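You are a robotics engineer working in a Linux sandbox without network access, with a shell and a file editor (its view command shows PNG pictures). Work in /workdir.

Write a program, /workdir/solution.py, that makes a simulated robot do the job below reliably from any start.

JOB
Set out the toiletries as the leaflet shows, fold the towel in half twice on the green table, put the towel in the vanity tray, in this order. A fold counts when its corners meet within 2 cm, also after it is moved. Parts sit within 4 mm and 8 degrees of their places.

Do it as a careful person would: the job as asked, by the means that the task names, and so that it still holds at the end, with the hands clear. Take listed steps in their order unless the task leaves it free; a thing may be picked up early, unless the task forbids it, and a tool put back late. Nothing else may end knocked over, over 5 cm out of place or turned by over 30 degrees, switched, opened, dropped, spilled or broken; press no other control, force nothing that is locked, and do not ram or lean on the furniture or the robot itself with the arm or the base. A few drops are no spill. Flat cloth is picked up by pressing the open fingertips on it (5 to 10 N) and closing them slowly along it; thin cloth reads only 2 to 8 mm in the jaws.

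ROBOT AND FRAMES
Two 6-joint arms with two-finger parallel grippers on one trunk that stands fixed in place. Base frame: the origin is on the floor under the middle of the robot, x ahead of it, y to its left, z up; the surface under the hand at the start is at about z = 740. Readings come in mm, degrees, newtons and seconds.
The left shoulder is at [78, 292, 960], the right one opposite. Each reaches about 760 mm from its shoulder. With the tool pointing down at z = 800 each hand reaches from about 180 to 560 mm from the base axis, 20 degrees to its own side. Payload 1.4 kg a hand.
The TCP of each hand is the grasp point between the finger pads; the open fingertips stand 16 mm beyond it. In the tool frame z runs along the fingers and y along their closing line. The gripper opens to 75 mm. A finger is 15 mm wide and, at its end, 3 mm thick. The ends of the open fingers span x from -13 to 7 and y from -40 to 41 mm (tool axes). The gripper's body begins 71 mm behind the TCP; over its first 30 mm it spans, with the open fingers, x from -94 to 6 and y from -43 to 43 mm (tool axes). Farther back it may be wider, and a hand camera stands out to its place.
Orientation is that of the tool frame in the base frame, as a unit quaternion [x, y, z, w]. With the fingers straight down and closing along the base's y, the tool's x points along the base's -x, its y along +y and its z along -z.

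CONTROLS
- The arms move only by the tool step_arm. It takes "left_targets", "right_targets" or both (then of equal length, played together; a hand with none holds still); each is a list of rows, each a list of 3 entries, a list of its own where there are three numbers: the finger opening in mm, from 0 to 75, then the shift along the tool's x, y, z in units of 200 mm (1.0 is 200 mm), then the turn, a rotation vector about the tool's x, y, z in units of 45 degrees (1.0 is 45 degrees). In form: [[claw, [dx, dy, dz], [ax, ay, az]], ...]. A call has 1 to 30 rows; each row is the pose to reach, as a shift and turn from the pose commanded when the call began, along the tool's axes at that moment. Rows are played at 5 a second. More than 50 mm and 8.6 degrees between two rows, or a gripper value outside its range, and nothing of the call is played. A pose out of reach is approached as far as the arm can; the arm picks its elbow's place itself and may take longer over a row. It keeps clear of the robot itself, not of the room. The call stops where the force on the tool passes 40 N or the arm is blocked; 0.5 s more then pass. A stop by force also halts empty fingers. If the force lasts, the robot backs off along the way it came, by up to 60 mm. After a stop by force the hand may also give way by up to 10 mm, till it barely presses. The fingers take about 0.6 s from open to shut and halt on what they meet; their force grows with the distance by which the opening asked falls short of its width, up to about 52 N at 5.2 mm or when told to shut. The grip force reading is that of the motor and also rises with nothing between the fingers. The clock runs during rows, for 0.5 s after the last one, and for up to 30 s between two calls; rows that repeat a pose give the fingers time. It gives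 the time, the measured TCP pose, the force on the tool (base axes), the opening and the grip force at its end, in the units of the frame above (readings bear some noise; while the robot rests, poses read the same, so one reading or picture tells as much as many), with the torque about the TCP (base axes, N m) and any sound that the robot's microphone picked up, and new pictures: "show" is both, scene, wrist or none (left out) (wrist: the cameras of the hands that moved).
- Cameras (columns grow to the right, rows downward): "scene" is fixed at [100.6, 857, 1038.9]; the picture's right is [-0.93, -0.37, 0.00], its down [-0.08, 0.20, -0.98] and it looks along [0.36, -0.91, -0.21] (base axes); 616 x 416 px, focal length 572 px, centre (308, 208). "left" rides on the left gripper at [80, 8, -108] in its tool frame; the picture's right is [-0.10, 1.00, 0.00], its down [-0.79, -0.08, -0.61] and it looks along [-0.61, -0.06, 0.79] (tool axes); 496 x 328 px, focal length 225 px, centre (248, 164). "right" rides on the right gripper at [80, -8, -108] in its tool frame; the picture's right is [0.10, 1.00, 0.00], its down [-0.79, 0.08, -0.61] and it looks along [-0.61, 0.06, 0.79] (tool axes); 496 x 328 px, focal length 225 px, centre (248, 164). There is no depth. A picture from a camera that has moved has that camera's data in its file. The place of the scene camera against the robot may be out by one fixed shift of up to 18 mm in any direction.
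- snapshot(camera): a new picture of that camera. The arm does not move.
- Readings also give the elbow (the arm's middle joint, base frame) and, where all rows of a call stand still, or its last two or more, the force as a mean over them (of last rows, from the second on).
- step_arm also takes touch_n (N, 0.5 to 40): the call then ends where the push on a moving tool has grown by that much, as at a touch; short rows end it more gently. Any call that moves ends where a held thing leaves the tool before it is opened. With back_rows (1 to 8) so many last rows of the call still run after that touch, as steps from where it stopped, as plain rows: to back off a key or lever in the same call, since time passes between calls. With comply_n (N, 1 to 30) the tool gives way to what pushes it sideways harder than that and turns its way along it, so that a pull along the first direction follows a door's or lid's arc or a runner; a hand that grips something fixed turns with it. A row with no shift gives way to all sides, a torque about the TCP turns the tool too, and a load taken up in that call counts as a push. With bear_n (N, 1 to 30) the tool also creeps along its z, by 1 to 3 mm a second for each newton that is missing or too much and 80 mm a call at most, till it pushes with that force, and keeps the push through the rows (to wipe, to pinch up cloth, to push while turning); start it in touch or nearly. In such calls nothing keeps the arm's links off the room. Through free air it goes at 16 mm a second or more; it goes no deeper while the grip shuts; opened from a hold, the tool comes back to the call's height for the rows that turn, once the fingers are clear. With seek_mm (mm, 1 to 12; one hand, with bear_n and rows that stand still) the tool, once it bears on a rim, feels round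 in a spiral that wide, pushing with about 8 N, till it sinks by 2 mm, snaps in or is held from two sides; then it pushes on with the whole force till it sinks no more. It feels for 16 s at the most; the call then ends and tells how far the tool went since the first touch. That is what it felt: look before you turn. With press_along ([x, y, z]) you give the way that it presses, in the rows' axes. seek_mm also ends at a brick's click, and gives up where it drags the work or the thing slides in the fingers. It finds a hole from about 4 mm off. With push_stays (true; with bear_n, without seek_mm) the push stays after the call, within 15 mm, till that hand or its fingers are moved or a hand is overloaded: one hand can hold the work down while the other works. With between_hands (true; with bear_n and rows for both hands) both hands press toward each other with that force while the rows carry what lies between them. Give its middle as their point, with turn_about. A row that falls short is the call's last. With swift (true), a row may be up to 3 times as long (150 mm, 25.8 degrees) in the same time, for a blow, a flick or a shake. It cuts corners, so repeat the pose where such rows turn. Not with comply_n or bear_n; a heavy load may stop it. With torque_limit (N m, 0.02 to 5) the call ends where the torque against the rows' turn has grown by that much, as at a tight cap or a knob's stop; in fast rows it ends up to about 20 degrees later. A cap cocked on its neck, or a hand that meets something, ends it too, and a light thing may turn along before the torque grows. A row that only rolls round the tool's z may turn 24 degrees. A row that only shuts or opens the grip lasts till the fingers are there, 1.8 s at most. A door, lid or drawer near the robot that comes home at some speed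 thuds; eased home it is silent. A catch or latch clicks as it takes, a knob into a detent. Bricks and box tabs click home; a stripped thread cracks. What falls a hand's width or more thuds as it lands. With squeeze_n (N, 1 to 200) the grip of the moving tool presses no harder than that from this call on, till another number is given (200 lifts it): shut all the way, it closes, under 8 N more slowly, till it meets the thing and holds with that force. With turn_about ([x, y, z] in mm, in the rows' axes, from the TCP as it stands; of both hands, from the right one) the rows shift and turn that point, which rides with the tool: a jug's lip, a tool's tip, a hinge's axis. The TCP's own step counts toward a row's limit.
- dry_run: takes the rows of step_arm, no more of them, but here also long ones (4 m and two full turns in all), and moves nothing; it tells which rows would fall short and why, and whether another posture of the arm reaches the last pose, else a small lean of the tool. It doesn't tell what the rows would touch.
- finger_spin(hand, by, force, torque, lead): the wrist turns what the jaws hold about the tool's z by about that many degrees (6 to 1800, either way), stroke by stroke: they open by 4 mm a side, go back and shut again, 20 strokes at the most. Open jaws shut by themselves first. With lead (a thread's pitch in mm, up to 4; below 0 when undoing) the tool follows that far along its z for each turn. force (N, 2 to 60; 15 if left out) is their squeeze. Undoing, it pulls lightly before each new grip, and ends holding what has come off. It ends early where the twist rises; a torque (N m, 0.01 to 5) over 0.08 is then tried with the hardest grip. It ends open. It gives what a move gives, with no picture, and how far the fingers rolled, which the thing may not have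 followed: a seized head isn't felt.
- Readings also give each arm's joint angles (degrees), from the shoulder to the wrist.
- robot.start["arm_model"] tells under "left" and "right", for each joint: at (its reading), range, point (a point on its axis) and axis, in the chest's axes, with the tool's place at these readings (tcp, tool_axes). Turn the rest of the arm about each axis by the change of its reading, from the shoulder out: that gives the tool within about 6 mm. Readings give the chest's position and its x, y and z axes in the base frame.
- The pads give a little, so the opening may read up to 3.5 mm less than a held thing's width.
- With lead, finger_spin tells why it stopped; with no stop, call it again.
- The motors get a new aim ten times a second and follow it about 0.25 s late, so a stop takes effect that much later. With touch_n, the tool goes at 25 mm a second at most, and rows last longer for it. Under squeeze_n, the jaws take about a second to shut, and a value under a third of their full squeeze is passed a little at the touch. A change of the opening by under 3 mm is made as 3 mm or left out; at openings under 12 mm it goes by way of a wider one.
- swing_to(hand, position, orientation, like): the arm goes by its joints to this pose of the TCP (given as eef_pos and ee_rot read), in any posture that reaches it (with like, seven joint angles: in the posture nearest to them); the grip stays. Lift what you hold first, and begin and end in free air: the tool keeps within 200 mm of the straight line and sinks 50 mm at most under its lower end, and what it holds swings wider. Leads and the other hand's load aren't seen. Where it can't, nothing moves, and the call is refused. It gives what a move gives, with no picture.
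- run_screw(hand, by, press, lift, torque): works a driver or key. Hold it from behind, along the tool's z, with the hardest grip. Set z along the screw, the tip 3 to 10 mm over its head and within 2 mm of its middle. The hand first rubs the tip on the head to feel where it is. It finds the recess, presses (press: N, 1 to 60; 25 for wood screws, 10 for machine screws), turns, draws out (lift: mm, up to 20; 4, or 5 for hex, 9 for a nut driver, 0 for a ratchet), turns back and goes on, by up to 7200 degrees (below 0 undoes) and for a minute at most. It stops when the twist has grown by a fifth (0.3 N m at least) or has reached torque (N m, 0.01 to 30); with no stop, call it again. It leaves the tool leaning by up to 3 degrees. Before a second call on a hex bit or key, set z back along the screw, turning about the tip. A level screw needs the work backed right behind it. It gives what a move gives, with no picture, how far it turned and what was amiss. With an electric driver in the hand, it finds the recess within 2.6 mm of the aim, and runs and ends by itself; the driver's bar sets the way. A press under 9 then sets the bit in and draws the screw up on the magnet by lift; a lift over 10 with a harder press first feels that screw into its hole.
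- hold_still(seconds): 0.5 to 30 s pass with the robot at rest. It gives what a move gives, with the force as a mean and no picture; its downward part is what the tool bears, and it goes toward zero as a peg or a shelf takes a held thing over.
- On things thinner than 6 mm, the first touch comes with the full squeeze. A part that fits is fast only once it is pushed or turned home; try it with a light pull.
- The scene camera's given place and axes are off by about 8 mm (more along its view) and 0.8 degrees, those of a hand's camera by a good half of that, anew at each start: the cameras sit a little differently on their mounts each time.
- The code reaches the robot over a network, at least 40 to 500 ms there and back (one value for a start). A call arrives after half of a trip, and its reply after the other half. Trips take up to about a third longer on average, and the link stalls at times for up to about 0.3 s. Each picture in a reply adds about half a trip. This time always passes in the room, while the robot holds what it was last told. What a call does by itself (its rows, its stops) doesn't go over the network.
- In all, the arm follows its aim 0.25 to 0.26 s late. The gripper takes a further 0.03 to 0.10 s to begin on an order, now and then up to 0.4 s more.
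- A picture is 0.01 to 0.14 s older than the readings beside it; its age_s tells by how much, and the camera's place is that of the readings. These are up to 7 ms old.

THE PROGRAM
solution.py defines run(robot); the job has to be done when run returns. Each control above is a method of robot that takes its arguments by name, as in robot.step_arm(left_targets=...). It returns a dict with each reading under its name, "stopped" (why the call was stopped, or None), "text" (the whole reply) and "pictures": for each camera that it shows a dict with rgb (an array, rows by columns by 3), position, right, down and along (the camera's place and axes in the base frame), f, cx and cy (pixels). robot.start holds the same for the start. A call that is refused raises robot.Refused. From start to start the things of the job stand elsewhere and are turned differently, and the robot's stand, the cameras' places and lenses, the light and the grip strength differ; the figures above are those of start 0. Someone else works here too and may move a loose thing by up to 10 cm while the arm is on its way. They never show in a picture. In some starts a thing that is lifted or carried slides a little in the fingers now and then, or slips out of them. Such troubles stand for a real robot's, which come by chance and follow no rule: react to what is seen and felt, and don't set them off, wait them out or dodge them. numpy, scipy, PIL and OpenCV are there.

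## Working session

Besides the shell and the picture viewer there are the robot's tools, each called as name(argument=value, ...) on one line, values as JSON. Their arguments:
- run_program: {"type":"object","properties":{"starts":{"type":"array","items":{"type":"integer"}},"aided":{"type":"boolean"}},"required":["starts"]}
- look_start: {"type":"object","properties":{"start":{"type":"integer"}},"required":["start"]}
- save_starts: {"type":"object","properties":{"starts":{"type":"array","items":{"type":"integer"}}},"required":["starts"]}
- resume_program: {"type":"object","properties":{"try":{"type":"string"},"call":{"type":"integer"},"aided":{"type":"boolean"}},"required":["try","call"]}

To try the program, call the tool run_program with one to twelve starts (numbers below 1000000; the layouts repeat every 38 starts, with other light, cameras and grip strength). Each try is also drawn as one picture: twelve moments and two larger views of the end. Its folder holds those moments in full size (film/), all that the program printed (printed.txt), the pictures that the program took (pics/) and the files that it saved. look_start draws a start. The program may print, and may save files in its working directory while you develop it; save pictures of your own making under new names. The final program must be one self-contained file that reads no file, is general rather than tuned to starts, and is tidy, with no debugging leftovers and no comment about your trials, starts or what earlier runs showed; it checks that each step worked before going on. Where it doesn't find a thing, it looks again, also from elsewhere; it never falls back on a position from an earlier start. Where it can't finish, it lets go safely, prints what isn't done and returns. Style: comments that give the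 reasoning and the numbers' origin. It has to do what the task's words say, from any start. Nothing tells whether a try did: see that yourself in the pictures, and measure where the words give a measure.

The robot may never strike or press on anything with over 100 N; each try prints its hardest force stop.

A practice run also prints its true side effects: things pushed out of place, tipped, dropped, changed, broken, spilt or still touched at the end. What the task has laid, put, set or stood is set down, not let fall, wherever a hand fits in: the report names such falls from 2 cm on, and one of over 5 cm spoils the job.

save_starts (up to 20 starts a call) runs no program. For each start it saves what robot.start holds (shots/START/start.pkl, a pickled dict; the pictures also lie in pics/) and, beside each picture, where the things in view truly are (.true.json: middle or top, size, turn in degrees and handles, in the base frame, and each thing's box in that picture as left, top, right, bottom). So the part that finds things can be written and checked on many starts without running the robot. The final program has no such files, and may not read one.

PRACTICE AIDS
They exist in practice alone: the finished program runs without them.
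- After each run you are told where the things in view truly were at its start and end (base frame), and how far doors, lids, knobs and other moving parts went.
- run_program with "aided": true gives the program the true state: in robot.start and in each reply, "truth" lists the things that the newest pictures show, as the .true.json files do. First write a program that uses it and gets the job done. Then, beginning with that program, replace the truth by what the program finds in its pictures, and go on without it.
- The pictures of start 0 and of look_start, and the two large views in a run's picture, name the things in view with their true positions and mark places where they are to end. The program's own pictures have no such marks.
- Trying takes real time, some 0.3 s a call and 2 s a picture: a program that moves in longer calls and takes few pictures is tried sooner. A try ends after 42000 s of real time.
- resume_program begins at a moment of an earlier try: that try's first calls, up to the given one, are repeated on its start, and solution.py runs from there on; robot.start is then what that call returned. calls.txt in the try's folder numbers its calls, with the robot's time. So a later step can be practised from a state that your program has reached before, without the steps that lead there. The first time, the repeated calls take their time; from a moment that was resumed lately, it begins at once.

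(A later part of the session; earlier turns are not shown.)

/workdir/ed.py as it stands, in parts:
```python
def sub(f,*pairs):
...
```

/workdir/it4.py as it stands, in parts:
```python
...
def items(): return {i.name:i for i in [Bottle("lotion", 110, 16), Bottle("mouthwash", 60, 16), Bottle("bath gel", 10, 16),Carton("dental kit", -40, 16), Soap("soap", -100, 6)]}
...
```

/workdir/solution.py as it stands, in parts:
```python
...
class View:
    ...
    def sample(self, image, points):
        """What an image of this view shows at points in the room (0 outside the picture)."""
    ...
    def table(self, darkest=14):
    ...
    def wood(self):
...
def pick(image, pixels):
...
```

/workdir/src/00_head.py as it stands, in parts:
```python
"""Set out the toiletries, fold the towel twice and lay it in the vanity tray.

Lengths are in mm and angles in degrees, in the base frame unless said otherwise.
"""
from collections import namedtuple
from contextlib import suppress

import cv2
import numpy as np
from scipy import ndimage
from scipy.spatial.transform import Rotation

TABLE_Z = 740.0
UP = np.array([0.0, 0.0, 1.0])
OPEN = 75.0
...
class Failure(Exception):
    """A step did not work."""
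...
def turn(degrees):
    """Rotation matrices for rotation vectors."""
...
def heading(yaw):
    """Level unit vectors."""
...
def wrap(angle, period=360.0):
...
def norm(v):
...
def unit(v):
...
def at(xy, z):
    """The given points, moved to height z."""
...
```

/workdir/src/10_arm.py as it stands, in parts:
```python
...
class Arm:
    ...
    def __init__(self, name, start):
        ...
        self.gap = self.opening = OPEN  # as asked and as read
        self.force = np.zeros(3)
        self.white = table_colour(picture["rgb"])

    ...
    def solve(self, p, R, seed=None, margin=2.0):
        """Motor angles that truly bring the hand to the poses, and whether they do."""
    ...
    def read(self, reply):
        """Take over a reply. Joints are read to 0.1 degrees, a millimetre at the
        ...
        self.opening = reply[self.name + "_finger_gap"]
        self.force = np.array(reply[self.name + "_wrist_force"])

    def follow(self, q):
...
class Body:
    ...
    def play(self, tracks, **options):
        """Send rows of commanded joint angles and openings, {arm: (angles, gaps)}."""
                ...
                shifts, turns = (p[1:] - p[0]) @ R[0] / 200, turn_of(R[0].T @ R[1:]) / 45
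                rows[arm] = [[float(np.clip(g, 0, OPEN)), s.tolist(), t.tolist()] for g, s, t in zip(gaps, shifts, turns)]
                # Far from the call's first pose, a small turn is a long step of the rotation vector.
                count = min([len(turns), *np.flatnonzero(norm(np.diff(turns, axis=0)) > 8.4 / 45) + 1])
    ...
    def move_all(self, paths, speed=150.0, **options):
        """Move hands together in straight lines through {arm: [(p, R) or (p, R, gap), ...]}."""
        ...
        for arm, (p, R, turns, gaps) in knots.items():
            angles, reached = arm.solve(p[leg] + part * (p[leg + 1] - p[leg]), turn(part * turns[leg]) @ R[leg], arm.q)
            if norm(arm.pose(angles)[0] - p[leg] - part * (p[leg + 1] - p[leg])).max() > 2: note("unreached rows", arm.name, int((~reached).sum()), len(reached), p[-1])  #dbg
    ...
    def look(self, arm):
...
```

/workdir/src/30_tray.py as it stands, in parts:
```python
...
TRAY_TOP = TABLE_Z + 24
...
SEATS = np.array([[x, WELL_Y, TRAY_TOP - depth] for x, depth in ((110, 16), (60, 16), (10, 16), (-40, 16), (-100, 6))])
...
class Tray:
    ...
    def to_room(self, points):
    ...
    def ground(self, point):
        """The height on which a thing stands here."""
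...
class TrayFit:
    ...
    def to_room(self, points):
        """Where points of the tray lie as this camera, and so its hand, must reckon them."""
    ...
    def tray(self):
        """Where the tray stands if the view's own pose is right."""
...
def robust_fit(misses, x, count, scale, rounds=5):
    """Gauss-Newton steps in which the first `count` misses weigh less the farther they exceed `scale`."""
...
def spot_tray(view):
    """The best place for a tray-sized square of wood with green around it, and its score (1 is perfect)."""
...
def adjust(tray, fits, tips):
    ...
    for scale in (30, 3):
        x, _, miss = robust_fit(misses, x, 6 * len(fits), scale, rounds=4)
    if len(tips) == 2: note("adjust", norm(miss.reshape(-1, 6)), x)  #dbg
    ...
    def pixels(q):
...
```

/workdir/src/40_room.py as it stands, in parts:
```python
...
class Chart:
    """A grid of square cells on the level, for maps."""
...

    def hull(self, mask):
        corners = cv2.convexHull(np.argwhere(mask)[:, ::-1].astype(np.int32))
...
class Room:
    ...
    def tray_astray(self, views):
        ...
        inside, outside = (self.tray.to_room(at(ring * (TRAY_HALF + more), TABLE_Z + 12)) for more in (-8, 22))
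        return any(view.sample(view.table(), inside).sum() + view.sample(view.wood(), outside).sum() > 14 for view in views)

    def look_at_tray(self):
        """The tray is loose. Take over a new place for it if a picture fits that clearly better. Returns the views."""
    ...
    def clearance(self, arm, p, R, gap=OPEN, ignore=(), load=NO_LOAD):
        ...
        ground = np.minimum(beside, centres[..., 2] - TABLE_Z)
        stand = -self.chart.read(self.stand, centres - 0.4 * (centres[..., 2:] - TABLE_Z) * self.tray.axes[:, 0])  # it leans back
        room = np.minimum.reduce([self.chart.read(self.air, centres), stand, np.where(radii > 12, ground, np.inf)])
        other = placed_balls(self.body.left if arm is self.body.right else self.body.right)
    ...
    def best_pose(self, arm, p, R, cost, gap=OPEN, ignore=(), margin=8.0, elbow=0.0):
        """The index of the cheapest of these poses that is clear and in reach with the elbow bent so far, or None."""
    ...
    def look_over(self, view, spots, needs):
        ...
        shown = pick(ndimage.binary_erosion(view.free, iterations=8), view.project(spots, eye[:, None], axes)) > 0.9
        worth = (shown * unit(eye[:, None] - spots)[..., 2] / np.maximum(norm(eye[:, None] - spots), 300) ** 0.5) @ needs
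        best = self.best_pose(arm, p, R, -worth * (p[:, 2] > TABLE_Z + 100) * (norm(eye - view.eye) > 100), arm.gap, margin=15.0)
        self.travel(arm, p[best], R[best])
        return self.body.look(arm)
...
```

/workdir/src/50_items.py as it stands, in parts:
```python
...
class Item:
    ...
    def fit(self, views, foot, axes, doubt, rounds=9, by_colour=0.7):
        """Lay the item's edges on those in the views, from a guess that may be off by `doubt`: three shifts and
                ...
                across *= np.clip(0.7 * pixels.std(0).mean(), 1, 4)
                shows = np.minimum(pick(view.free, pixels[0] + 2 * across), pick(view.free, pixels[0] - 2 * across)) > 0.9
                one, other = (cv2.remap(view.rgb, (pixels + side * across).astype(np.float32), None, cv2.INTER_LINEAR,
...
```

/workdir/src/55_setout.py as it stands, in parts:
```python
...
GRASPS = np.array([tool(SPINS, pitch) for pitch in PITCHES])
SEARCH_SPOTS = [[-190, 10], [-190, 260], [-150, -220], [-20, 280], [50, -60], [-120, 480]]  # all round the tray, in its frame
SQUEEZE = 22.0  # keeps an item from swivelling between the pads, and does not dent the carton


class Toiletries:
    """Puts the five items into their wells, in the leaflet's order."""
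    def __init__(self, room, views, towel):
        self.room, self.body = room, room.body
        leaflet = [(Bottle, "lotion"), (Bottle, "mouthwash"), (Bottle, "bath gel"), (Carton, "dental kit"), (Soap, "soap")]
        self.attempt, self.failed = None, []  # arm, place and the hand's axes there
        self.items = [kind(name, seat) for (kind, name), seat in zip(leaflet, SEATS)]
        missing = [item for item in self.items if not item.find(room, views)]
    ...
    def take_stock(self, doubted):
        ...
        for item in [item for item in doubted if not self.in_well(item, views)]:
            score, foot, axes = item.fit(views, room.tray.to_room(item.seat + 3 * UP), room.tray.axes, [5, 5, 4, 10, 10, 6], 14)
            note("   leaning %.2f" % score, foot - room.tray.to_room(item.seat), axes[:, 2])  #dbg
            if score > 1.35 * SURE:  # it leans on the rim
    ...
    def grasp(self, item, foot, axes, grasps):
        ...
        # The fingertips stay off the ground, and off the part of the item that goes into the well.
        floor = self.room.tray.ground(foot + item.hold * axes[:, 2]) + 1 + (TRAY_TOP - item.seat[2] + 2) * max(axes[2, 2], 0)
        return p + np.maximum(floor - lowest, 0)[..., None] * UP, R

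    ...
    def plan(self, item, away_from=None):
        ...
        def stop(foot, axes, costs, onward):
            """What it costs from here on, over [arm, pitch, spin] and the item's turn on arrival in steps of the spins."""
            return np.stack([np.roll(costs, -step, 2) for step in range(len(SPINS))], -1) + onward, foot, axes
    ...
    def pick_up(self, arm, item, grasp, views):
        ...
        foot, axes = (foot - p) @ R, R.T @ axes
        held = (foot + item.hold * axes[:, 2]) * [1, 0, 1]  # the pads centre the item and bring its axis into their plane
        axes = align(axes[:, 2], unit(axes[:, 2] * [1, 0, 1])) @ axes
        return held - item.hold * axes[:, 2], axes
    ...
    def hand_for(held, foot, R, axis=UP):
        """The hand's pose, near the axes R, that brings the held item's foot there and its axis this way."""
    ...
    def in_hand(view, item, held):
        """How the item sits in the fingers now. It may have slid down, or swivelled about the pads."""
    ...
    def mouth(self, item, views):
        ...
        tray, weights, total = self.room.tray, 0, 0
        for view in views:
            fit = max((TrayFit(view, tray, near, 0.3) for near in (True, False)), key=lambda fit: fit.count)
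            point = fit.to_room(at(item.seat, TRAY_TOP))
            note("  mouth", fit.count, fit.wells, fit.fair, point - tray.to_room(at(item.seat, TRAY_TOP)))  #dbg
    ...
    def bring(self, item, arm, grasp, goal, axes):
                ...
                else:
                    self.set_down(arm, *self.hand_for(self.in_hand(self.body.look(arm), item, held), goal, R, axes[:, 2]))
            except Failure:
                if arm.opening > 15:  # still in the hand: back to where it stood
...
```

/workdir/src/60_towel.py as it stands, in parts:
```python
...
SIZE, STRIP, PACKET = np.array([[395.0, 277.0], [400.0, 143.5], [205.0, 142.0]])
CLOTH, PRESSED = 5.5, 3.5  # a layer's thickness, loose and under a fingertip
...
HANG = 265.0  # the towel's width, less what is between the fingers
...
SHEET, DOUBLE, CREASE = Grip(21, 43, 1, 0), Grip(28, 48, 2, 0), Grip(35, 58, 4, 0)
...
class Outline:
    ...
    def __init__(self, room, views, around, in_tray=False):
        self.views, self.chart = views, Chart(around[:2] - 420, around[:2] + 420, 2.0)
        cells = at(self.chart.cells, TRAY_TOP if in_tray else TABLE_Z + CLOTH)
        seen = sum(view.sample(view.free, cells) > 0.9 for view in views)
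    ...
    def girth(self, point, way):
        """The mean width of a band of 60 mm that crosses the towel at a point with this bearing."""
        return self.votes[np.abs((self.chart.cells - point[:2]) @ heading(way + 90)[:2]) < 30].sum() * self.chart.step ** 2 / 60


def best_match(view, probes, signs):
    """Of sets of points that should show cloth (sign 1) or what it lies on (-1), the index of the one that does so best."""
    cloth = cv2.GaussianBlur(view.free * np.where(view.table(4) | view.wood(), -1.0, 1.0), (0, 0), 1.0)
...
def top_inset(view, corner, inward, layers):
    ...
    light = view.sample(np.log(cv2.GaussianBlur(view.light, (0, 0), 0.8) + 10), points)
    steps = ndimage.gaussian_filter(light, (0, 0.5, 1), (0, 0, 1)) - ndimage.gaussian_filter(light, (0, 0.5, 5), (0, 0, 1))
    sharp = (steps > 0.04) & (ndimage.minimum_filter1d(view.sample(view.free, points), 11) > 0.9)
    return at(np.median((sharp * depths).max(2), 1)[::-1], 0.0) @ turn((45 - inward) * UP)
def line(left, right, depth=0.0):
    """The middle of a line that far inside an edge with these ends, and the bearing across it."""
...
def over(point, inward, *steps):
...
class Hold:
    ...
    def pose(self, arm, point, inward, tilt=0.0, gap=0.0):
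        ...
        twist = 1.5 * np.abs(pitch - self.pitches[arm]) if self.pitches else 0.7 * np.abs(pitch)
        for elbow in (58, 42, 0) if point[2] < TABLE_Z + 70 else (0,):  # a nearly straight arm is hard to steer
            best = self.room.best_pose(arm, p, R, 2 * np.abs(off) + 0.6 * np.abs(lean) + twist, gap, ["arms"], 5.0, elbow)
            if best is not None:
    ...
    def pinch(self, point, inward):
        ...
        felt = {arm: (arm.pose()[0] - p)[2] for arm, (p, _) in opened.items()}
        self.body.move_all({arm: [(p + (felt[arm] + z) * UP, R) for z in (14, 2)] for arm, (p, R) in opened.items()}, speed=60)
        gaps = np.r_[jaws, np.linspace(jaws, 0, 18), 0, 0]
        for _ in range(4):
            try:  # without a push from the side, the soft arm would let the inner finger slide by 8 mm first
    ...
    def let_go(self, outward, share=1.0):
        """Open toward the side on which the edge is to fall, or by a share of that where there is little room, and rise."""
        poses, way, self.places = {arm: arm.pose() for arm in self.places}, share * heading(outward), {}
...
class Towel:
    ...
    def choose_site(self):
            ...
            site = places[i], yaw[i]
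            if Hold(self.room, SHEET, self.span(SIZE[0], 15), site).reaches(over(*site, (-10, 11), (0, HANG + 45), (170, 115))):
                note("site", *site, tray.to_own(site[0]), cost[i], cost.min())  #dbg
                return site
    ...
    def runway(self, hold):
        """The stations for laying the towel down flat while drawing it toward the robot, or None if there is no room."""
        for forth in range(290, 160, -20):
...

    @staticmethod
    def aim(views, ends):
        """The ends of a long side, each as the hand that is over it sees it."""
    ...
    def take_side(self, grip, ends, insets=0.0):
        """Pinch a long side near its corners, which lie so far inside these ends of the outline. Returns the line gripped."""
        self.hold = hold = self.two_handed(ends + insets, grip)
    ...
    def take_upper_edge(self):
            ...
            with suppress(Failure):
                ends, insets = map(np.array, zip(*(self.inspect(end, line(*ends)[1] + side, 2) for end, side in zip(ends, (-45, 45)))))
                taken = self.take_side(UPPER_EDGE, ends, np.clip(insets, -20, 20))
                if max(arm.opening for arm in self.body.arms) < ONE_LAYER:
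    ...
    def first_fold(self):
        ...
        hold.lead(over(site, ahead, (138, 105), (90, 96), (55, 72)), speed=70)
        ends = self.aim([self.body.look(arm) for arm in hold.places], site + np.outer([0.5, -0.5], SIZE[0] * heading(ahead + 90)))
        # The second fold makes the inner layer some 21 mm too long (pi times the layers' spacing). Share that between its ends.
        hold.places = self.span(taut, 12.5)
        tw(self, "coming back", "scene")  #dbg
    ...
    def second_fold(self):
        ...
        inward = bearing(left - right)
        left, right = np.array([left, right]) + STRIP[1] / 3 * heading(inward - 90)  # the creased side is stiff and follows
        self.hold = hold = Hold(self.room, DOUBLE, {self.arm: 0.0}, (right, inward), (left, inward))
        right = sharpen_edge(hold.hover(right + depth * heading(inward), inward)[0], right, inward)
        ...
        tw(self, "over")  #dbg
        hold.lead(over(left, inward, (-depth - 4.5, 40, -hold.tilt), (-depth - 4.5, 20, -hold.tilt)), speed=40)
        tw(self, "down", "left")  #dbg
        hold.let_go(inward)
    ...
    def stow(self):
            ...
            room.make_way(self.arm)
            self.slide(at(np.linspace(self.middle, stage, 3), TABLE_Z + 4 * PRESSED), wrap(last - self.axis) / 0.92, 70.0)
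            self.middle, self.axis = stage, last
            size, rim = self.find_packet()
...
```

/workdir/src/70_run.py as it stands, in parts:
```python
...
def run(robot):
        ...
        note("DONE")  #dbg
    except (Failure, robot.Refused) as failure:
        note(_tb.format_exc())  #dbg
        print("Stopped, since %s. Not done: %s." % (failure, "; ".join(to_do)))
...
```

```bash
cd /workdir && cp -r src exp/src_064 && python3 - <<'E'
from ed import *
sub('src/00_head.py','''"""Set out the toiletries, fold the towel twice and lay it in the vanity tray.

Lengths are in mm and angles in degrees, in the base frame unless said otherwise.
"""''','''"""Set out the toiletries, fold the towel twice and lay it in the vanity tray.

The arms are soft and their readings are off by degrees, while a well leaves 1.4 mm of play. So the program
  1. calibrates each arm and its hand camera on the tray, whose edges it knows, and maps the table;
  2. finds each item by colour and shape, grips it, and feels it into its well;
  3. strokes the crumpled towel flat, folds it lengthwise with both hands and crosswise with one;
  4. draws the folded towel into the tray, and looks at the toiletries once more.
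Each step is checked in new pictures, and done again from what they show if it has not worked.

Lengths are in mm and angles in degrees, in the base frame unless said otherwise. The sizes and colours of the things
are measured in the hand cameras' pictures, and the arms' properties from their readings against their commands.
"""''')
sub('src/10_arm.py','''                rows[arm] = [[float(np.clip(g, 0, OPEN)), s.tolist(), t.tolist()] for g, s, t in zip(gaps, shifts, turns)]
''','''                rows[arm] = [[float(np.clip(gap, 0, OPEN)), shift.tolist(), turned.tolist()]
                             for gap, shift, turned in zip(gaps, shifts, turns)]
''',"        self.force = np.zeros(3)\n","        self.force = np.zeros(3)  #dbg\n",
'''_wrist_force"])\n''','''_wrist_force"])  #dbg\n''',
"angles, reached = arm.solve(p[leg] + part * (p[leg + 1] - p[leg]), turn(part * turns[leg]) @ R[leg], arm.q)","angles = arm.solve(p[leg] + part * (p[leg + 1] - p[leg]), turn(part * turns[leg]) @ R[leg], arm.q)[0]")
sub('src/30_tray.py',"x, _, miss = robust_fit(misses, x, 6 * len(fits), scale, rounds=4)","x = robust_fit(misses, x, 6 * len(fits), scale, rounds=4)[0]")
sub('src/40_room.py',"    def hull(self, mask):","    @staticmethod\n    def hull(mask):",
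'''        return any(view.sample(view.table(), inside).sum() + view.sample(view.wood(), outside).sum() > 14 for view in views)
''','''        return any(view.sample(view.table(), inside).sum() + view.sample(view.wood(), outside).sum() > 14
                   for view in views)
''','''        stand = -self.chart.read(self.stand, centres - 0.4 * (centres[..., 2:] - TABLE_Z) * self.tray.axes[:, 0])  # it leans back
''','''        lean = 0.4 * (centres[..., 2:] - TABLE_Z) * self.tray.axes[:, 0]  # the leaflet leans back by 22 degrees
        stand = -self.chart.read(self.stand, centres - lean)
''','''        worth = (shown * unit(eye[:, None] - spots)[..., 2] / np.maximum(norm(eye[:, None] - spots), 300) ** 0.5) @ needs
        best = self.best_pose(arm, p, R, -worth * (p[:, 2] > TABLE_Z + 100) * (norm(eye - view.eye) > 100), arm.gap, margin=15.0)
''','''        sight = eye[:, None] - spots
        worth = (shown * unit(sight)[..., 2] / np.maximum(norm(sight), 300) ** 0.5) @ needs
        worth *= (p[:, 2] > TABLE_Z + 100) & (norm(eye - view.eye) > 100)
        best = self.best_pose(arm, p, R, -worth, arm.gap, margin=15.0)
        if best is None:
            raise Failure("there is no room to look around")
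''','''        for view in views:
            _, x, y, yaw = spot_tray(view)
''','''        if not views:
            raise Failure("there is no room to look at the tray")
        for view in views:
            _, x, y, yaw = spot_tray(view)
''')
sub('src/50_items.py',"shows = np.minimum(pick(view.free, pixels[0] + 2 * across), pick(view.free, pixels[0] - 2 * across)) > 0.9",
"shows = np.min([pick(view.free, pixels[0] + side * across) for side in (-2, 2)], 0) > 0.9")
sub('src/55_setout.py',"SEARCH_SPOTS = [[-190, 10], [-190, 260], [-150, -220], [-20, 280], [50, -60], [-120, 480]]  # all round the tray, in its frame",
"SEARCH_SPOTS = [[-190, 10], [-190, 260], [-150, -220], [-20, 280], [50, -60], [-120, 480]]  # in the tray's frame",
'''        leaflet = [(Bottle, "lotion"), (Bottle, "mouthwash"), (Bottle, "bath gel"), (Carton, "dental kit"), (Soap, "soap")]
''','',"zip(leaflet, SEATS)","zip(LEAFLET, SEATS)",
'''does not dent the carton
''','''does not dent the carton
# The leaflet's steps, which go along the row of wells: pink, blue and orange cap, carton, soap.
LEAFLET = [(Bottle, "lotion"), (Bottle, "mouthwash"), (Bottle, "bath gel"), (Carton, "dental kit"), (Soap, "soap")]
''','''            score, foot, axes = item.fit(views, room.tray.to_room(item.seat + 3 * UP), room.tray.axes, [5, 5, 4, 10, 10, 6], 14)
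''','''            seat = room.tray.to_room(item.seat)
            score, foot, axes = item.fit(views, seat + 3 * UP, room.tray.axes, [5, 5, 4, 10, 10, 6], 14)
''','''        floor = self.room.tray.ground(foot + item.hold * axes[:, 2]) + 1 + (TRAY_TOP - item.seat[2] + 2) * max(axes[2, 2], 0)
''','''        sunk = (TRAY_TOP - item.seat[2] + 2) * max(axes[2, 2], 0)
        floor = self.room.tray.ground(foot + item.hold * axes[:, 2]) + 1 + sunk
''','''"""What it costs from here on, over [arm, pitch, spin] and the item's turn on arrival in steps of the spins."""''',
'''"""What it costs from here on, over [arm, pitch, spin, the item's turn on arrival]."""''',
'''        held = (foot + item.hold * axes[:, 2]) * [1, 0, 1]  # the pads centre the item and bring its axis into their plane
''','''        # The pads centre the item and bring its axis into their plane.
        held = (foot + item.hold * axes[:, 2]) * [1, 0, 1]
''','''                    self.set_down(arm, *self.hand_for(self.in_hand(self.body.look(arm), item, held), goal, R, axes[:, 2]))
''','''                    held_now = self.in_hand(self.body.look(arm), item, held)
                    self.set_down(arm, *self.hand_for(held_now, goal, R, axes[:, 2]))
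''')
sub('src/60_towel.py','''        self.views, self.chart = views, Chart(around[:2] - 420, around[:2] + 420, 2.0)
''','''        self.views = views  #dbg
        self.chart = Chart(around[:2] - 420, around[:2] + 420, 2.0)
''','''        return self.votes[np.abs((self.chart.cells - point[:2]) @ heading(way + 90)[:2]) < 30].sum() * self.chart.step ** 2 / 60
''','''        band = np.abs((self.chart.cells - point[:2]) @ heading(way + 90)[:2]) < 30
        return self.votes[band].sum() * self.chart.step ** 2 / 60
''','''"""Of sets of points that should show cloth (sign 1) or what it lies on (-1), the index of the one that does so best."""''',
'''"""The index of that set of points which best shows cloth (sign 1) and what it lies on (-1) where it should."""''',
'''    steps = ndimage.gaussian_filter(light, (0, 0.5, 1), (0, 0, 1)) - ndimage.gaussian_filter(light, (0, 0.5, 5), (0, 0, 1))
    sharp = (steps > 0.04)''','''    fine, coarse = (ndimage.gaussian_filter(light, (0, 0.5, blur), (0, 0, 1)) for blur in (1, 5))
    sharp = (fine - coarse > 0.04)''',
'''        for elbow in (58, 42, 0) if''','''        cost = 2 * np.abs(off) + 0.6 * np.abs(lean) + twist
        for elbow in (58, 42, 0) if''',"2 * np.abs(off) + 0.6 * np.abs(lean) + twist, gap,","cost, gap,",
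'''        self.body.move_all({arm: [(p + (felt[arm] + z) * UP, R) for z in (14, 2)] for arm, (p, R) in opened.items()}, speed=60)
''','''        self.body.move_all({arm: [(p + (felt[arm] + z) * UP, R) for z in (14, 2)]
                            for arm, (p, R) in opened.items()}, speed=60)
''','''"""Open toward the side on which the edge is to fall, or by a share of that where there is little room, and rise."""''',
'''"""Open toward the side on which the edge is to fall (by a share of that where room is short), and rise."""''',
'''            if Hold(self.room, SHEET, self.span(SIZE[0], 15), site).reaches(over(*site, (-10, 11), (0, HANG + 45), (170, 115))):
''','''            hold = Hold(self.room, SHEET, self.span(SIZE[0], 15), site)
            if hold.reaches(over(*site, (-10, 11), (0, HANG + 45), (170, 115))):
''','''"""The stations for laying the towel down flat while drawing it toward the robot, or None if there is no room."""''',
'''"""The stations for laying the towel flat while drawing it toward the robot, or None if there is no room."""''',
'''"""Pinch a long side near its corners, which lie so far inside these ends of the outline. Returns the line gripped."""''',
'''"""Pinch a long side near its corners, which lie so far inside these ends. Returns the line gripped."""''',
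'''                ends, insets = map(np.array, zip(*(self.inspect(end, line(*ends)[1] + side, 2) for end, side in zip(ends, (-45, 45)))))
''','''                seen = [self.inspect(end, line(*ends)[1] + side, 2) for end, side in zip(ends, (-45, 45))]
                ends, insets = map(np.array, zip(*seen))
''','''        ends = self.aim([self.body.look(arm) for arm in hold.places], site + np.outer([0.5, -0.5], SIZE[0] * heading(ahead + 90)))
        # The second fold makes the inner layer some 21 mm too long (pi times the layers' spacing). Share that between its ends.
''','''        ends = site + np.outer([0.5, -0.5], SIZE[0] * heading(ahead + 90))
        ends = self.aim([self.body.look(arm) for arm in hold.places], ends)
        # The second fold makes the inner layer some 21 mm too long (pi times the layers' spacing).
        # Share that between its ends.
''','''        left, right = np.array([left, right]) + STRIP[1] / 3 * heading(inward - 90)  # the creased side is stiff and follows
''','''        # The grip is nearer to the loose corners than to the creased side, which is stiff and follows by itself.
        left, right = np.array([left, right]) + STRIP[1] / 3 * heading(inward - 90)
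''','''            self.slide(at(np.linspace(self.middle, stage, 3), TABLE_Z + 4 * PRESSED), wrap(last - self.axis) / 0.92, 70.0)
''','''            way = at(np.linspace(self.middle, stage, 3), TABLE_Z + 4 * PRESSED)
            self.slide(way, wrap(last - self.axis) / 0.92, 70.0)
''','''        hold.lead(over(left, inward, (-depth - 4.5, 40, -hold.tilt), (-depth - 4.5, 20, -hold.tilt)), speed=40)
''','''        short = depth + 4.5  # the outline is that of the second layer, which stands out beyond the first
        hold.lead(over(left, inward, (-short, 40, -hold.tilt), (-short, 20, -hold.tilt)), speed=40)
''')
sub('src/70_run.py',"    except (Failure, robot.Refused) as failure:\n","    except (Failure, robot.Refused, ValueError) as failure:  # the last comes from a fit with nothing to go on\n")
E
python3 build.py final; awk 'length>120' solution.py; grep -n "dbg\|note(\|truth\|open(" solution.py; grep -n "#" solution.py | grep -iE "start [0-9]|run[s ]|tried|trial|earlier|showed" 
```

```text
1275:        for other, place, tried in self.failed:  # next time, have the hand turned otherwise, by up to 60 degrees
1438:            for tried in (aim, foot):  # it slides on as it is pressed
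1582:        # The rim runs anticlockwise in steps of 4 mm.
```

run_program(starts=[1000,1001,1002,1003,1004,1005,1006,1007,1008,1009,1010,1011])

```text
start 1000: the program ran to its end; ended at 763 s after 481 calls; force stops 0; side effects: none; picture: runs/065_start1000/film.png
truly, at the start (base frame, mm): lotion bottle middle [290.0, 30.0, 779.0], turned -125.0 degrees; mouthwash bottle middle [487.0, 19.0, 779.0], turned 154.0 degrees; bath gel bottle middle [298.0, -378.0, 779.0], turned -109.0 degrees; dental kit middle [380.0, -458.0, 785.0], turned -127.0 degrees; wrapped soap middle [368.0, -540.0, 750.0], turned -67.0 degrees; towel middle [415.0, 198.0, 761.0], its own corners [[430.0, 236.0, 743.0], [464.0, 119.0, 744.0], [377.0, 79.0, 743.0], [354.0, 315.0, 743.0]], 31% lying open; green table top [580.0, 20.0, 740.0], turned -90.0 degrees; vanity tray top [470.0, -241.0, 746.0], turned -90.0 degrees; vanity tray middle [470.0, -275.0, 752.0], turned -90.0 degrees
truly, at the end (base frame, mm): lotion bottle middle [580.0, -378.0, 787.0], turned 163.0 degrees; mouthwash bottle middle [529.0, -378.0, 787.0], turned 99.0 degrees; bath gel bottle middle [480.0, -377.0, 787.0], turned -90.0 degrees; dental kit middle [430.0, -379.0, 793.0], turned -90.0 degrees; wrapped soap middle [369.0, -378.0, 768.0], turned -41.0 degrees; towel middle [428.0, -241.0, 759.0], its own corners [[357.0, -157.0, 749.0], [361.0, -150.0, 772.0], [366.0, -140.0, 767.0], [358.0, -150.0, 757.0]], 26% lying open; green table top [580.0, 20.0, 740.0], turned -90.0 degrees; vanity tray top [470.0, -241.0, 746.0], turned -90.0 degrees; vanity tray middle [470.0, -275.0, 752.0], turned -90.0 degrees

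start 1001: the program ran to its end; ended at 826 s after 519 calls; force stops 0; side effects: none; picture: runs/065_start1001/film.png
truly, at the start (base frame, mm): lotion bottle middle [270.0, 115.0, 779.0], turned -143.0 degrees; mouthwash bottle middle [284.0, -80.0, 779.0], turned -58.0 degrees; bath gel bottle middle [272.0, -160.0, 779.0], turned 47.0 degrees; dental kit middle [286.0, -343.0, 785.0], turned 84.0 degrees; wrapped soap middle [260.0, -235.0, 750.0], turned -89.0 degrees; towel middle [490.0, 289.0, 761.0], its own corners [[498.0, 322.0, 743.0], [557.0, 204.0, 743.0], [498.0, 183.0, 768.0], [399.0, 400.0, 743.0]], 30% lying open; green table top [580.0, 170.0, 740.0], turned -90.0 degrees; vanity tray top [470.0, -91.0, 746.0], turned -90.0 degrees; vanity tray middle [470.0, -125.0, 752.0], turned -90.0 degrees
truly, at the end (base frame, mm): lotion bottle middle [581.0, -228.0, 787.0], turned 149.0 degrees; mouthwash bottle middle [530.0, -229.0, 787.0], turned -117.0 degrees; bath gel bottle middle [479.0, -229.0, 787.0], turned 16.0 degrees; dental kit middle [429.0, -229.0, 793.0], turned 90.0 degrees; wrapped soap middle [371.0, -229.0, 768.0], turned -159.0 degrees; towel middle [426.0, -94.0, 759.0], its own corners [[355.0, -7.0, 749.0], [356.0, -7.0, 769.0], [357.0, 2.0, 761.0], [357.0, -1.0, 755.0]], 26% lying open; green table top [580.0, 170.0, 740.0], turned -90.0 degrees; vanity tray top [470.0, -91.0, 746.0], turned -90.0 degrees; vanity tray middle [470.0, -125.0, 752.0], turned -90.0 degrees

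start 1002: the program ran to its end; ended at 836 s after 478 calls; force stops 0; side effects: none; picture: runs/065_start1002/film.png
truly, at the start (base frame, mm): lotion bottle middle [405.0, 69.0, 779.0], turned -114.0 degrees; mouthwash bottle middle [339.0, -371.0, 779.0], turned -129.0 degrees; bath gel bottle middle [312.0, -265.0, 779.0], turned 114.0 degrees; dental kit middle [335.0, -155.0, 785.0], turned -96.0 degrees; wrapped soap middle [453.0, -19.0, 750.0], turned 155.0 degrees; towel middle [496.0, 232.0, 763.0], its own corners [[497.0, 270.0, 743.0], [568.0, 167.0, 744.0], [500.0, 126.0, 768.0], [399.0, 317.0, 743.0]], 28% lying open; green table top [630.0, 70.0, 740.0], turned -90.0 degrees; vanity tray top [520.0, -191.0, 746.0], turned -90.0 degrees; vanity tray middle [520.0, -225.0, 752.0], turned -90.0 degrees
truly, at the end (base frame, mm): lotion bottle middle [630.0, -328.0, 787.0], turned -162.0 degrees; mouthwash bottle middle [580.0, -328.0, 787.0], turned -99.0 degrees; bath gel bottle middle [530.0, -329.0, 787.0], turned 88.0 degrees; dental kit middle [481.0, -328.0, 793.0], turned -90.0 degrees; wrapped soap middle [421.0, -329.0, 768.0], turned 126.0 degrees; towel middle [481.0, -196.0, 759.0], its own corners [[417.0, -103.0, 749.0], [417.0, -106.0, 769.0], [421.0, -95.0, 760.0], [417.0, -99.0, 755.0]], 26% lying open; green table top [630.0, 70.0, 740.0], turned -90.0 degrees; vanity tray top [520.0, -191.0, 746.0], turned -90.0 degrees; vanity tray middle [520.0, -225.0, 752.0], turned -90.0 degrees

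start 1003: the program ran to its end; ended at 839 s after 440 calls; force stops 0; side effects: none; picture: runs/065_start1003/film.png
truly, at the start (base frame, mm): lotion bottle middle [565.0, 114.0, 779.0], turned 4.0 degrees; mouthwash bottle middle [372.0, -79.0, 779.0], turned -161.0 degrees; bath gel bottle middle [460.0, -393.0, 779.0], turned -28.0 degrees; dental kit middle [347.0, -332.0, 785.0], turned -27.0 degrees; wrapped soap middle [381.0, -211.0, 750.0], turned -54.0 degrees; towel middle [590.0, 283.0, 762.0], its own corners [[591.0, 318.0, 743.0], [655.0, 212.0, 744.0], [584.0, 178.0, 767.0], [499.0, 371.0, 743.0]], 27% lying open; green table top [680.0, 120.0, 740.0], turned -90.0 degrees; vanity tray top [570.0, -141.0, 746.0], turned -90.0 degrees; vanity tray middle [570.0, -175.0, 752.0], turned -90.0 degrees
truly, at the end (base frame, mm): lotion bottle middle [680.0, -279.0, 787.0], turned -33.0 degrees; mouthwash bottle middle [630.0, -279.0, 787.0], turned 165.0 degrees; bath gel bottle middle [581.0, -278.0, 787.0], turned -10.0 degrees; dental kit middle [531.0, -279.0, 793.0], turned -90.0 degrees; wrapped soap middle [470.0, -280.0, 768.0], turned -66.0 degrees; towel middle [528.0, -140.0, 759.0], its own corners [[462.0, -51.0, 749.0], [458.0, -53.0, 775.0], [462.0, -43.0, 768.0], [464.0, -46.0, 760.0]], 25% lying open; green table top [680.0, 120.0, 740.0], turned -90.0 degrees; vanity tray top [570.0, -141.0, 746.0], turned -90.0 degrees; vanity tray middle [570.0, -175.0, 752.0], turned -90.0 degrees

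start 1004: the program ran to its end; ended at 714 s after 444 calls; force stops 0; side effects: none; picture: runs/065_start1004/film.png
truly, at the start (base frame, mm): lotion bottle middle [335.0, 105.0, 779.0], turned 105.0 degrees; mouthwash bottle middle [391.0, 128.0, 779.0], turned -112.0 degrees; bath gel bottle middle [267.0, -137.0, 779.0], turned -45.0 degrees; dental kit middle [266.0, -340.0, 785.0], turned 44.0 degrees; wrapped soap middle [391.0, -355.0, 750.0], turned -179.0 degrees; towel middle [445.0, 325.0, 762.0], its own corners [[455.0, 360.0, 743.0], [507.0, 245.0, 744.0], [432.0, 222.0, 775.0], [371.0, 429.0, 743.0]], 28% lying open; green table top [580.0, 120.0, 740.0], turned -90.0 degrees; vanity tray top [470.0, -141.0, 746.0], turned -90.0 degrees; vanity tray middle [470.0, -175.0, 752.0], turned -90.0 degrees
truly, at the end (base frame, mm): lotion bottle middle [580.0, -279.0, 787.0], turned 58.0 degrees; mouthwash bottle middle [530.0, -279.0, 787.0], turned -157.0 degrees; bath gel bottle middle [480.0, -279.0, 787.0], turned -80.0 degrees; dental kit middle [429.0, -279.0, 793.0], turned 90.0 degrees; wrapped soap middle [370.0, -278.0, 768.0], turned -125.0 degrees; towel middle [425.0, -143.0, 759.0], its own corners [[360.0, -54.0, 749.0], [352.0, -53.0, 770.0], [353.0, -47.0, 761.0], [359.0, -50.0, 755.0]], 26% lying open; green table top [580.0, 120.0, 740.0], turned -90.0 degrees; vanity tray top [470.0, -141.0, 746.0], turned -90.0 degrees; vanity tray middle [470.0, -175.0, 752.0], turned -90.0 degrees

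start 1005: the program ran to its end; ended at 722 s after 482 calls; force stops 0; side effects: none; picture: runs/065_start1005/film.png
truly, at the start (base frame, mm): lotion bottle middle [343.0, 145.0, 779.0], turned -38.0 degrees; mouthwash bottle middle [360.0, -269.0, 779.0], turned 141.0 degrees; bath gel bottle middle [286.0, 198.0, 779.0], turned 143.0 degrees; dental kit middle [213.0, -78.0, 785.0], turned -50.0 degrees; wrapped soap middle [214.0, -268.0, 750.0], turned 136.0 degrees; towel middle [309.0, 397.0, 760.0], its own corners [[325.0, 437.0, 743.0], [358.0, 317.0, 744.0], [265.0, 276.0, 743.0], [247.0, 525.0, 743.0]], 32% lying open; green table top [530.0, 220.0, 740.0], turned -90.0 degrees; vanity tray top [420.0, -41.0, 746.0], turned -90.0 degrees; vanity tray middle [420.0, -75.0, 752.0], turned -90.0 degrees
truly, at the end (base frame, mm): lotion bottle middle [531.0, -178.0, 787.0], turned -80.0 degrees; mouthwash bottle middle [480.0, -179.0, 787.0], turned 135.0 degrees; bath gel bottle middle [430.0, -179.0, 787.0], turned 83.0 degrees; dental kit middle [381.0, -179.0, 793.0], turned -90.0 degrees; wrapped soap middle [320.0, -178.0, 768.0], turned -53.0 degrees; towel middle [382.0, -39.0, 759.0], its own corners [[320.0, 53.0, 756.0], [316.0, 50.0, 778.0], [319.0, 58.0, 773.0], [322.0, 58.0, 767.0]], 27% lying open; green table top [530.0, 220.0, 740.0], turned -90.0 degrees; vanity tray top [420.0, -41.0, 746.0], turned -90.0 degrees; vanity tray middle [420.0, -75.0, 752.0], turned -90.0 degrees

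start 1006: the program ran to its end; ended at 951 s after 514 calls; force stops 0; side effects: none; picture: runs/065_start1006/film.png
truly, at the start (base frame, mm): lotion bottle middle [430.0, 13.0, 779.0], turned 128.0 degrees; mouthwash bottle middle [344.0, -117.0, 779.0], turned 152.0 degrees; bath gel bottle middle [405.0, -411.0, 779.0], turned -161.0 degrees; dental kit middle [360.0, -515.0, 785.0], turned 126.0 degrees; wrapped soap middle [334.0, -284.0, 750.0], turned 35.0 degrees; towel middle [524.0, 188.0, 762.0], its own corners [[514.0, 224.0, 743.0], [621.0, 156.0, 743.0], [572.0, 96.0, 769.0], [410.0, 230.0, 743.0]], 28% lying open; green table top [630.0, 70.0, 740.0], turned -90.0 degrees; vanity tray top [520.0, -191.0, 746.0], turned -90.0 degrees; vanity tray middle [520.0, -225.0, 752.0], turned -90.0 degrees
truly, at the end (base frame, mm): lotion bottle middle [629.0, -328.0, 787.0], turned 87.0 degrees; mouthwash bottle middle [579.0, -328.0, 787.0], turned 118.0 degrees; bath gel bottle middle [531.0, -328.0, 787.0], turned -136.0 degrees; dental kit middle [480.0, -328.0, 793.0], turned 91.0 degrees; wrapped soap middle [419.0, -329.0, 768.0], turned 22.0 degrees; towel middle [485.0, -193.0, 759.0], its own corners [[418.0, -99.0, 749.0], [416.0, -109.0, 777.0], [417.0, -94.0, 765.0], [423.0, -97.0, 756.0]], 26% lying open; green table top [630.0, 70.0, 740.0], turned -90.0 degrees; vanity tray top [520.0, -191.0, 746.0], turned -90.0 degrees; vanity tray middle [520.0, -225.0, 752.0], turned -90.0 degrees

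start 1007: the program ran to its end; ended at 1144 s after 699 calls; force stops 0; side effects: none; picture: runs/065_start1007/film.png
truly, at the start (base frame, mm): lotion bottle middle [235.0, 246.0, 779.0], turned -159.0 degrees; mouthwash bottle middle [397.0, 119.0, 779.0], turned -100.0 degrees; bath gel bottle middle [389.0, 295.0, 779.0], turned -135.0 degrees; dental kit middle [433.0, 67.0, 785.0], turned -46.0 degrees; wrapped soap middle [536.0, -25.0, 750.0], turned -45.0 degrees; towel middle [313.0, 524.0, 761.0], its own corners [[291.0, 548.0, 743.0], [411.0, 520.0, 744.0], [382.0, 442.0, 765.0], [192.0, 518.0, 743.0]], 29% lying open; green table top [467.0, 495.0, 740.0], turned -45.0 degrees; vanity tray top [573.0, 233.0, 746.0], turned -45.0 degrees; vanity tray middle [598.0, 209.0, 752.0], turned -45.0 degrees
truly, at the end (base frame, mm): lotion bottle middle [749.0, 213.0, 787.0], turned -76.0 degrees; mouthwash bottle middle [714.0, 178.0, 787.0], turned 27.0 degrees; bath gel bottle middle [677.0, 142.0, 787.0], turned -112.0 degrees; dental kit middle [643.0, 108.0, 793.0], turned -47.0 degrees; wrapped soap middle [601.0, 65.0, 768.0], turned -8.0 degrees; towel middle [557.0, 201.0, 760.0], its own corners [[448.0, 219.0, 749.0], [447.0, 216.0, 774.0], [441.0, 223.0, 760.0], [448.0, 224.0, 755.0]], 25% lying open; green table top [467.0, 495.0, 740.0], turned -45.0 degrees; vanity tray top [573.0, 233.0, 746.0], turned -45.0 degrees; leaflet middle [669.0, 507.0, 873.0], turned -48.0 degrees

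start 1008: the program ran to its end; ended at 734 s after 472 calls; force stops 0; side effects: none; picture: runs/065_start1008/film.png
truly, at the start (base frame, mm): lotion bottle middle [345.0, -52.0, 779.0], turned -56.0 degrees; mouthwash bottle middle [310.0, -337.0, 779.0], turned -49.0 degrees; bath gel bottle middle [333.0, -175.0, 779.0], turned 53.0 degrees; dental kit middle [319.0, -259.0, 785.0], turned 114.0 degrees; wrapped soap middle [366.0, -526.0, 750.0], turned -54.0 degrees; towel middle [447.0, 196.0, 763.0], its own corners [[444.0, 230.0, 743.0], [530.0, 156.0, 743.0], [480.0, 97.0, 760.0], [348.0, 262.0, 743.0]], 28% lying open; green table top [630.0, 20.0, 740.0], turned -90.0 degrees; vanity tray top [520.0, -241.0, 746.0], turned -90.0 degrees; vanity tray middle [520.0, -275.0, 752.0], turned -90.0 degrees
truly, at the end (base frame, mm): lotion bottle middle [629.0, -378.0, 787.0], turned -120.0 degrees; mouthwash bottle middle [579.0, -378.0, 787.0], turned -8.0 degrees; bath gel bottle middle [531.0, -378.0, 787.0], turned 29.0 degrees; dental kit middle [481.0, -379.0, 793.0], turned 90.0 degrees; wrapped soap middle [421.0, -379.0, 768.0], turned -10.0 degrees; towel middle [478.0, -242.0, 759.0], its own corners [[413.0, -154.0, 749.0], [410.0, -150.0, 770.0], [415.0, -142.0, 767.0], [415.0, -146.0, 758.0]], 26% lying open; green table top [630.0, 20.0, 740.0], turned -90.0 degrees; vanity tray top [520.0, -241.0, 746.0], turned -90.0 degrees; vanity tray middle [520.0, -275.0, 752.0], turned -90.0 degrees

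start 1009: the program ran to its end; ended at 777 s after 486 calls; force stops 0; side effects: none; picture: runs/065_start1009/film.png
truly, at the start (base frame, mm): lotion bottle middle [396.0, -180.0, 779.0], turned -53.0 degrees; mouthwash bottle middle [417.0, 122.0, 779.0], turned -24.0 degrees; bath gel bottle middle [454.0, 18.0, 779.0], turned 48.0 degrees; dental kit middle [509.0, -386.0, 785.0], turned -48.0 degrees; wrapped soap middle [368.0, -276.0, 750.0], turned -147.0 degrees; towel middle [524.0, 220.0, 762.0], its own corners [[530.0, 251.0, 743.0], [578.0, 137.0, 744.0], [502.0, 116.0, 774.0], [445.0, 323.0, 743.0]], 28% lying open; green table top [680.0, 120.0, 740.0], turned -90.0 degrees; vanity tray top [570.0, -141.0, 746.0], turned -90.0 degrees
truly, at the end (base frame, mm): lotion bottle middle [680.0, -279.0, 787.0], turned -65.0 degrees; mouthwash bottle middle [630.0, -279.0, 787.0], turned -68.0 degrees; bath gel bottle middle [579.0, -279.0, 787.0], turned 15.0 degrees; dental kit middle [530.0, -278.0, 793.0], turned -89.0 degrees; wrapped soap middle [470.0, -279.0, 768.0], turned -149.0 degrees; towel middle [520.0, -146.0, 759.0], its own corners [[456.0, -56.0, 749.0], [450.0, -57.0, 768.0], [452.0, -46.0, 761.0], [458.0, -48.0, 755.0]], 26% lying open; green table top [680.0, 120.0, 740.0], turned -90.0 degrees; vanity tray top [570.0, -141.0, 746.0], turned -90.0 degrees; vanity tray middle [570.0, -175.0, 752.0], turned -90.0 degrees

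start 1010: the program ran to its end; ended at 982 s after 584 calls; force stops 0; side effects: none; picture: runs/065_start1010/film.png
truly, at the start (base frame, mm): lotion bottle middle [378.0, -177.0, 779.0], turned 95.0 degrees; mouthwash bottle middle [452.0, 44.0, 779.0], turned 46.0 degrees; bath gel bottle middle [420.0, -435.0, 779.0], turned -170.0 degrees; dental kit middle [345.0, 7.0, 785.0], turned 165.0 degrees; wrapped soap middle [372.0, -329.0, 750.0], turned -96.0 degrees; towel middle [472.0, 293.0, 761.0], its own corners [[464.0, 331.0, 743.0], [558.0, 251.0, 744.0], [507.0, 189.0, 768.0], [365.0, 355.0, 743.0]], 29% lying open; green table top [680.0, 120.0, 740.0], turned -90.0 degrees; vanity tray top [570.0, -141.0, 746.0], turned -90.0 degrees; vanity tray middle [570.0, -175.0, 752.0], turned -90.0 degrees
truly, at the end (base frame, mm): lotion bottle middle [679.0, -279.0, 787.0], turned 78.0 degrees; mouthwash bottle middle [630.0, -279.0, 787.0], turned -2.0 degrees; bath gel bottle middle [579.0, -278.0, 787.0], turned -143.0 degrees; dental kit middle [531.0, -279.0, 793.0], turned 91.0 degrees; wrapped soap middle [470.0, -278.0, 768.0], turned -83.0 degrees; towel middle [527.0, -141.0, 759.0], its own corners [[460.0, -54.0, 749.0], [458.0, -50.0, 771.0], [462.0, -44.0, 765.0], [462.0, -47.0, 756.0]], 26% lying open; green table top [680.0, 120.0, 740.0], turned -90.0 degrees; vanity tray top [570.0, -141.0, 746.0], turned -90.0 degrees; vanity tray middle [570.0, -175.0, 752.0], turned -90.0 degrees

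start 1011: the program ran to its end; ended at 864 s after 470 calls; force stops 0; side effects: none; picture: runs/065_start1011/film.png
truly, at the start (base frame, mm): lotion bottle middle [308.0, 37.0, 779.0], turned 128.0 degrees; mouthwash bottle middle [266.0, -391.0, 779.0], turned 173.0 degrees; bath gel bottle middle [288.0, -279.0, 779.0], turned 34.0 degrees; dental kit middle [292.0, -184.0, 785.0], turned 89.0 degrees; wrapped soap middle [342.0, -373.0, 750.0], turned -21.0 degrees; towel middle [373.0, 190.0, 763.0], its own corners [[360.0, 222.0, 743.0], [464.0, 166.0, 744.0], [421.0, 100.0, 769.0], [254.0, 226.0, 743.0]], 28% lying open; green table top [580.0, 120.0, 740.0], turned -90.0 degrees; vanity tray top [470.0, -141.0, 746.0], turned -90.0 degrees; vanity tray middle [470.0, -175.0, 752.0], turned -90.0 degrees
truly, at the end (base frame, mm): lotion bottle middle [579.0, -278.0, 787.0], turned 71.0 degrees; mouthwash bottle middle [529.0, -279.0, 787.0], turned -120.0 degrees; bath gel bottle middle [481.0, -279.0, 787.0], turned 26.0 degrees; dental kit middle [430.0, -279.0, 793.0], turned 90.0 degrees; wrapped soap middle [369.0, -279.0, 768.0], turned -3.0 degrees; towel middle [430.0, -142.0, 759.0], its own corners [[361.0, -54.0, 749.0], [353.0, -59.0, 776.0], [358.0, -47.0, 764.0], [366.0, -49.0, 756.0]], 27% lying open; green table top [580.0, 120.0, 740.0], turned -90.0 degrees; vanity tray top [470.0, -141.0, 746.0], turned -90.0 degrees; vanity tray middle [470.0, -175.0, 752.0], turned -90.0 degrees
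```

```bash
cd /workdir; cp solution.py exp/final_065.txt; ls runs/065_start1000; for d in runs/065_start*; do echo $d $(cat $d/printed.txt | wc -c) $(ls $d/pics | wc -l); done; cat > judge.py <<'E'
"""corner spreads from pasted end corners"""
import sys,numpy as np
for l in sys.stdin:
    n,c=l.split(' ',1); C=np.array(eval(c),float)
    print(n,'level %.1f'%np.linalg.norm((C[:,None]-C)[...,:2],axis=-1).max(),end=' | ')
E
python3 judge.py <<'E'
1000 [[357,-157,749],[361,-150,772],[366,-140,767],[358,-150,757]]
1001 [[355,-7,749],[356,-7,769],[357,2,761],[357,-1,755]]
1002 [[417,-103,749],[417,-106,769],[421,-95,760],[417,-99,755]]
1003 [[462,-51,749],[458,-53,775],[462,-43,768],[464,-46,760]]
1004 [[360,-54,749],[352,-53,770],[353,-47,761],[359,-50,755]]
1005 [[320,53,756],[316,50,778],[319,58,773],[322,58,767]]
1006 [[418,-99,749],[416,-109,777],[417,-94,765],[423,-97,756]]
1007 [[448,219,749],[447,216,774],[441,223,760],[448,224,755]]
1008 [[413,-154,749],[410,-150,770],[415,-142,767],[415,-146,758]]
1009 [[456,-56,749],[450,-57,768],[452,-46,761],[458,-48,755]]
1010 [[460,-54,749],[458,-50,771],[462,-44,765],[462,-47,756]]
1011 [[361,-54,749],[353,-59,776],[358,-47,764],[366,-49,756]]
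E
df -h /workdir | tail -1
```

```text
calls.txt
film
film.png
pics
printed.txt
solution.py
runs/065_start1000 0 212
runs/065_start1001 0 226
runs/065_start1002 0 206
runs/065_start1003 0 194
runs/065_start1004 0 198
runs/065_start1005 0 206
runs/065_start1006 0 220
runs/065_start1007 0 310
runs/065_start1008 0 208
runs/065_start1009 0 208
runs/065_start1010 0 248
runs/065_start1011 0 202
1000 level 19.2 | 1001 level 9.2 | 1002 level 11.7 | 1003 level 10.8 | 1004 level 9.9 | 1005 level 10.0 | 1006 level 15.0 | 1007 level 9.2 | 1008 level 12.2 | 1009 level 12.0 | 1010 level 10.2 | 1011 level 16.4 | /dev/vda        252G   16G   66G  20% /
```

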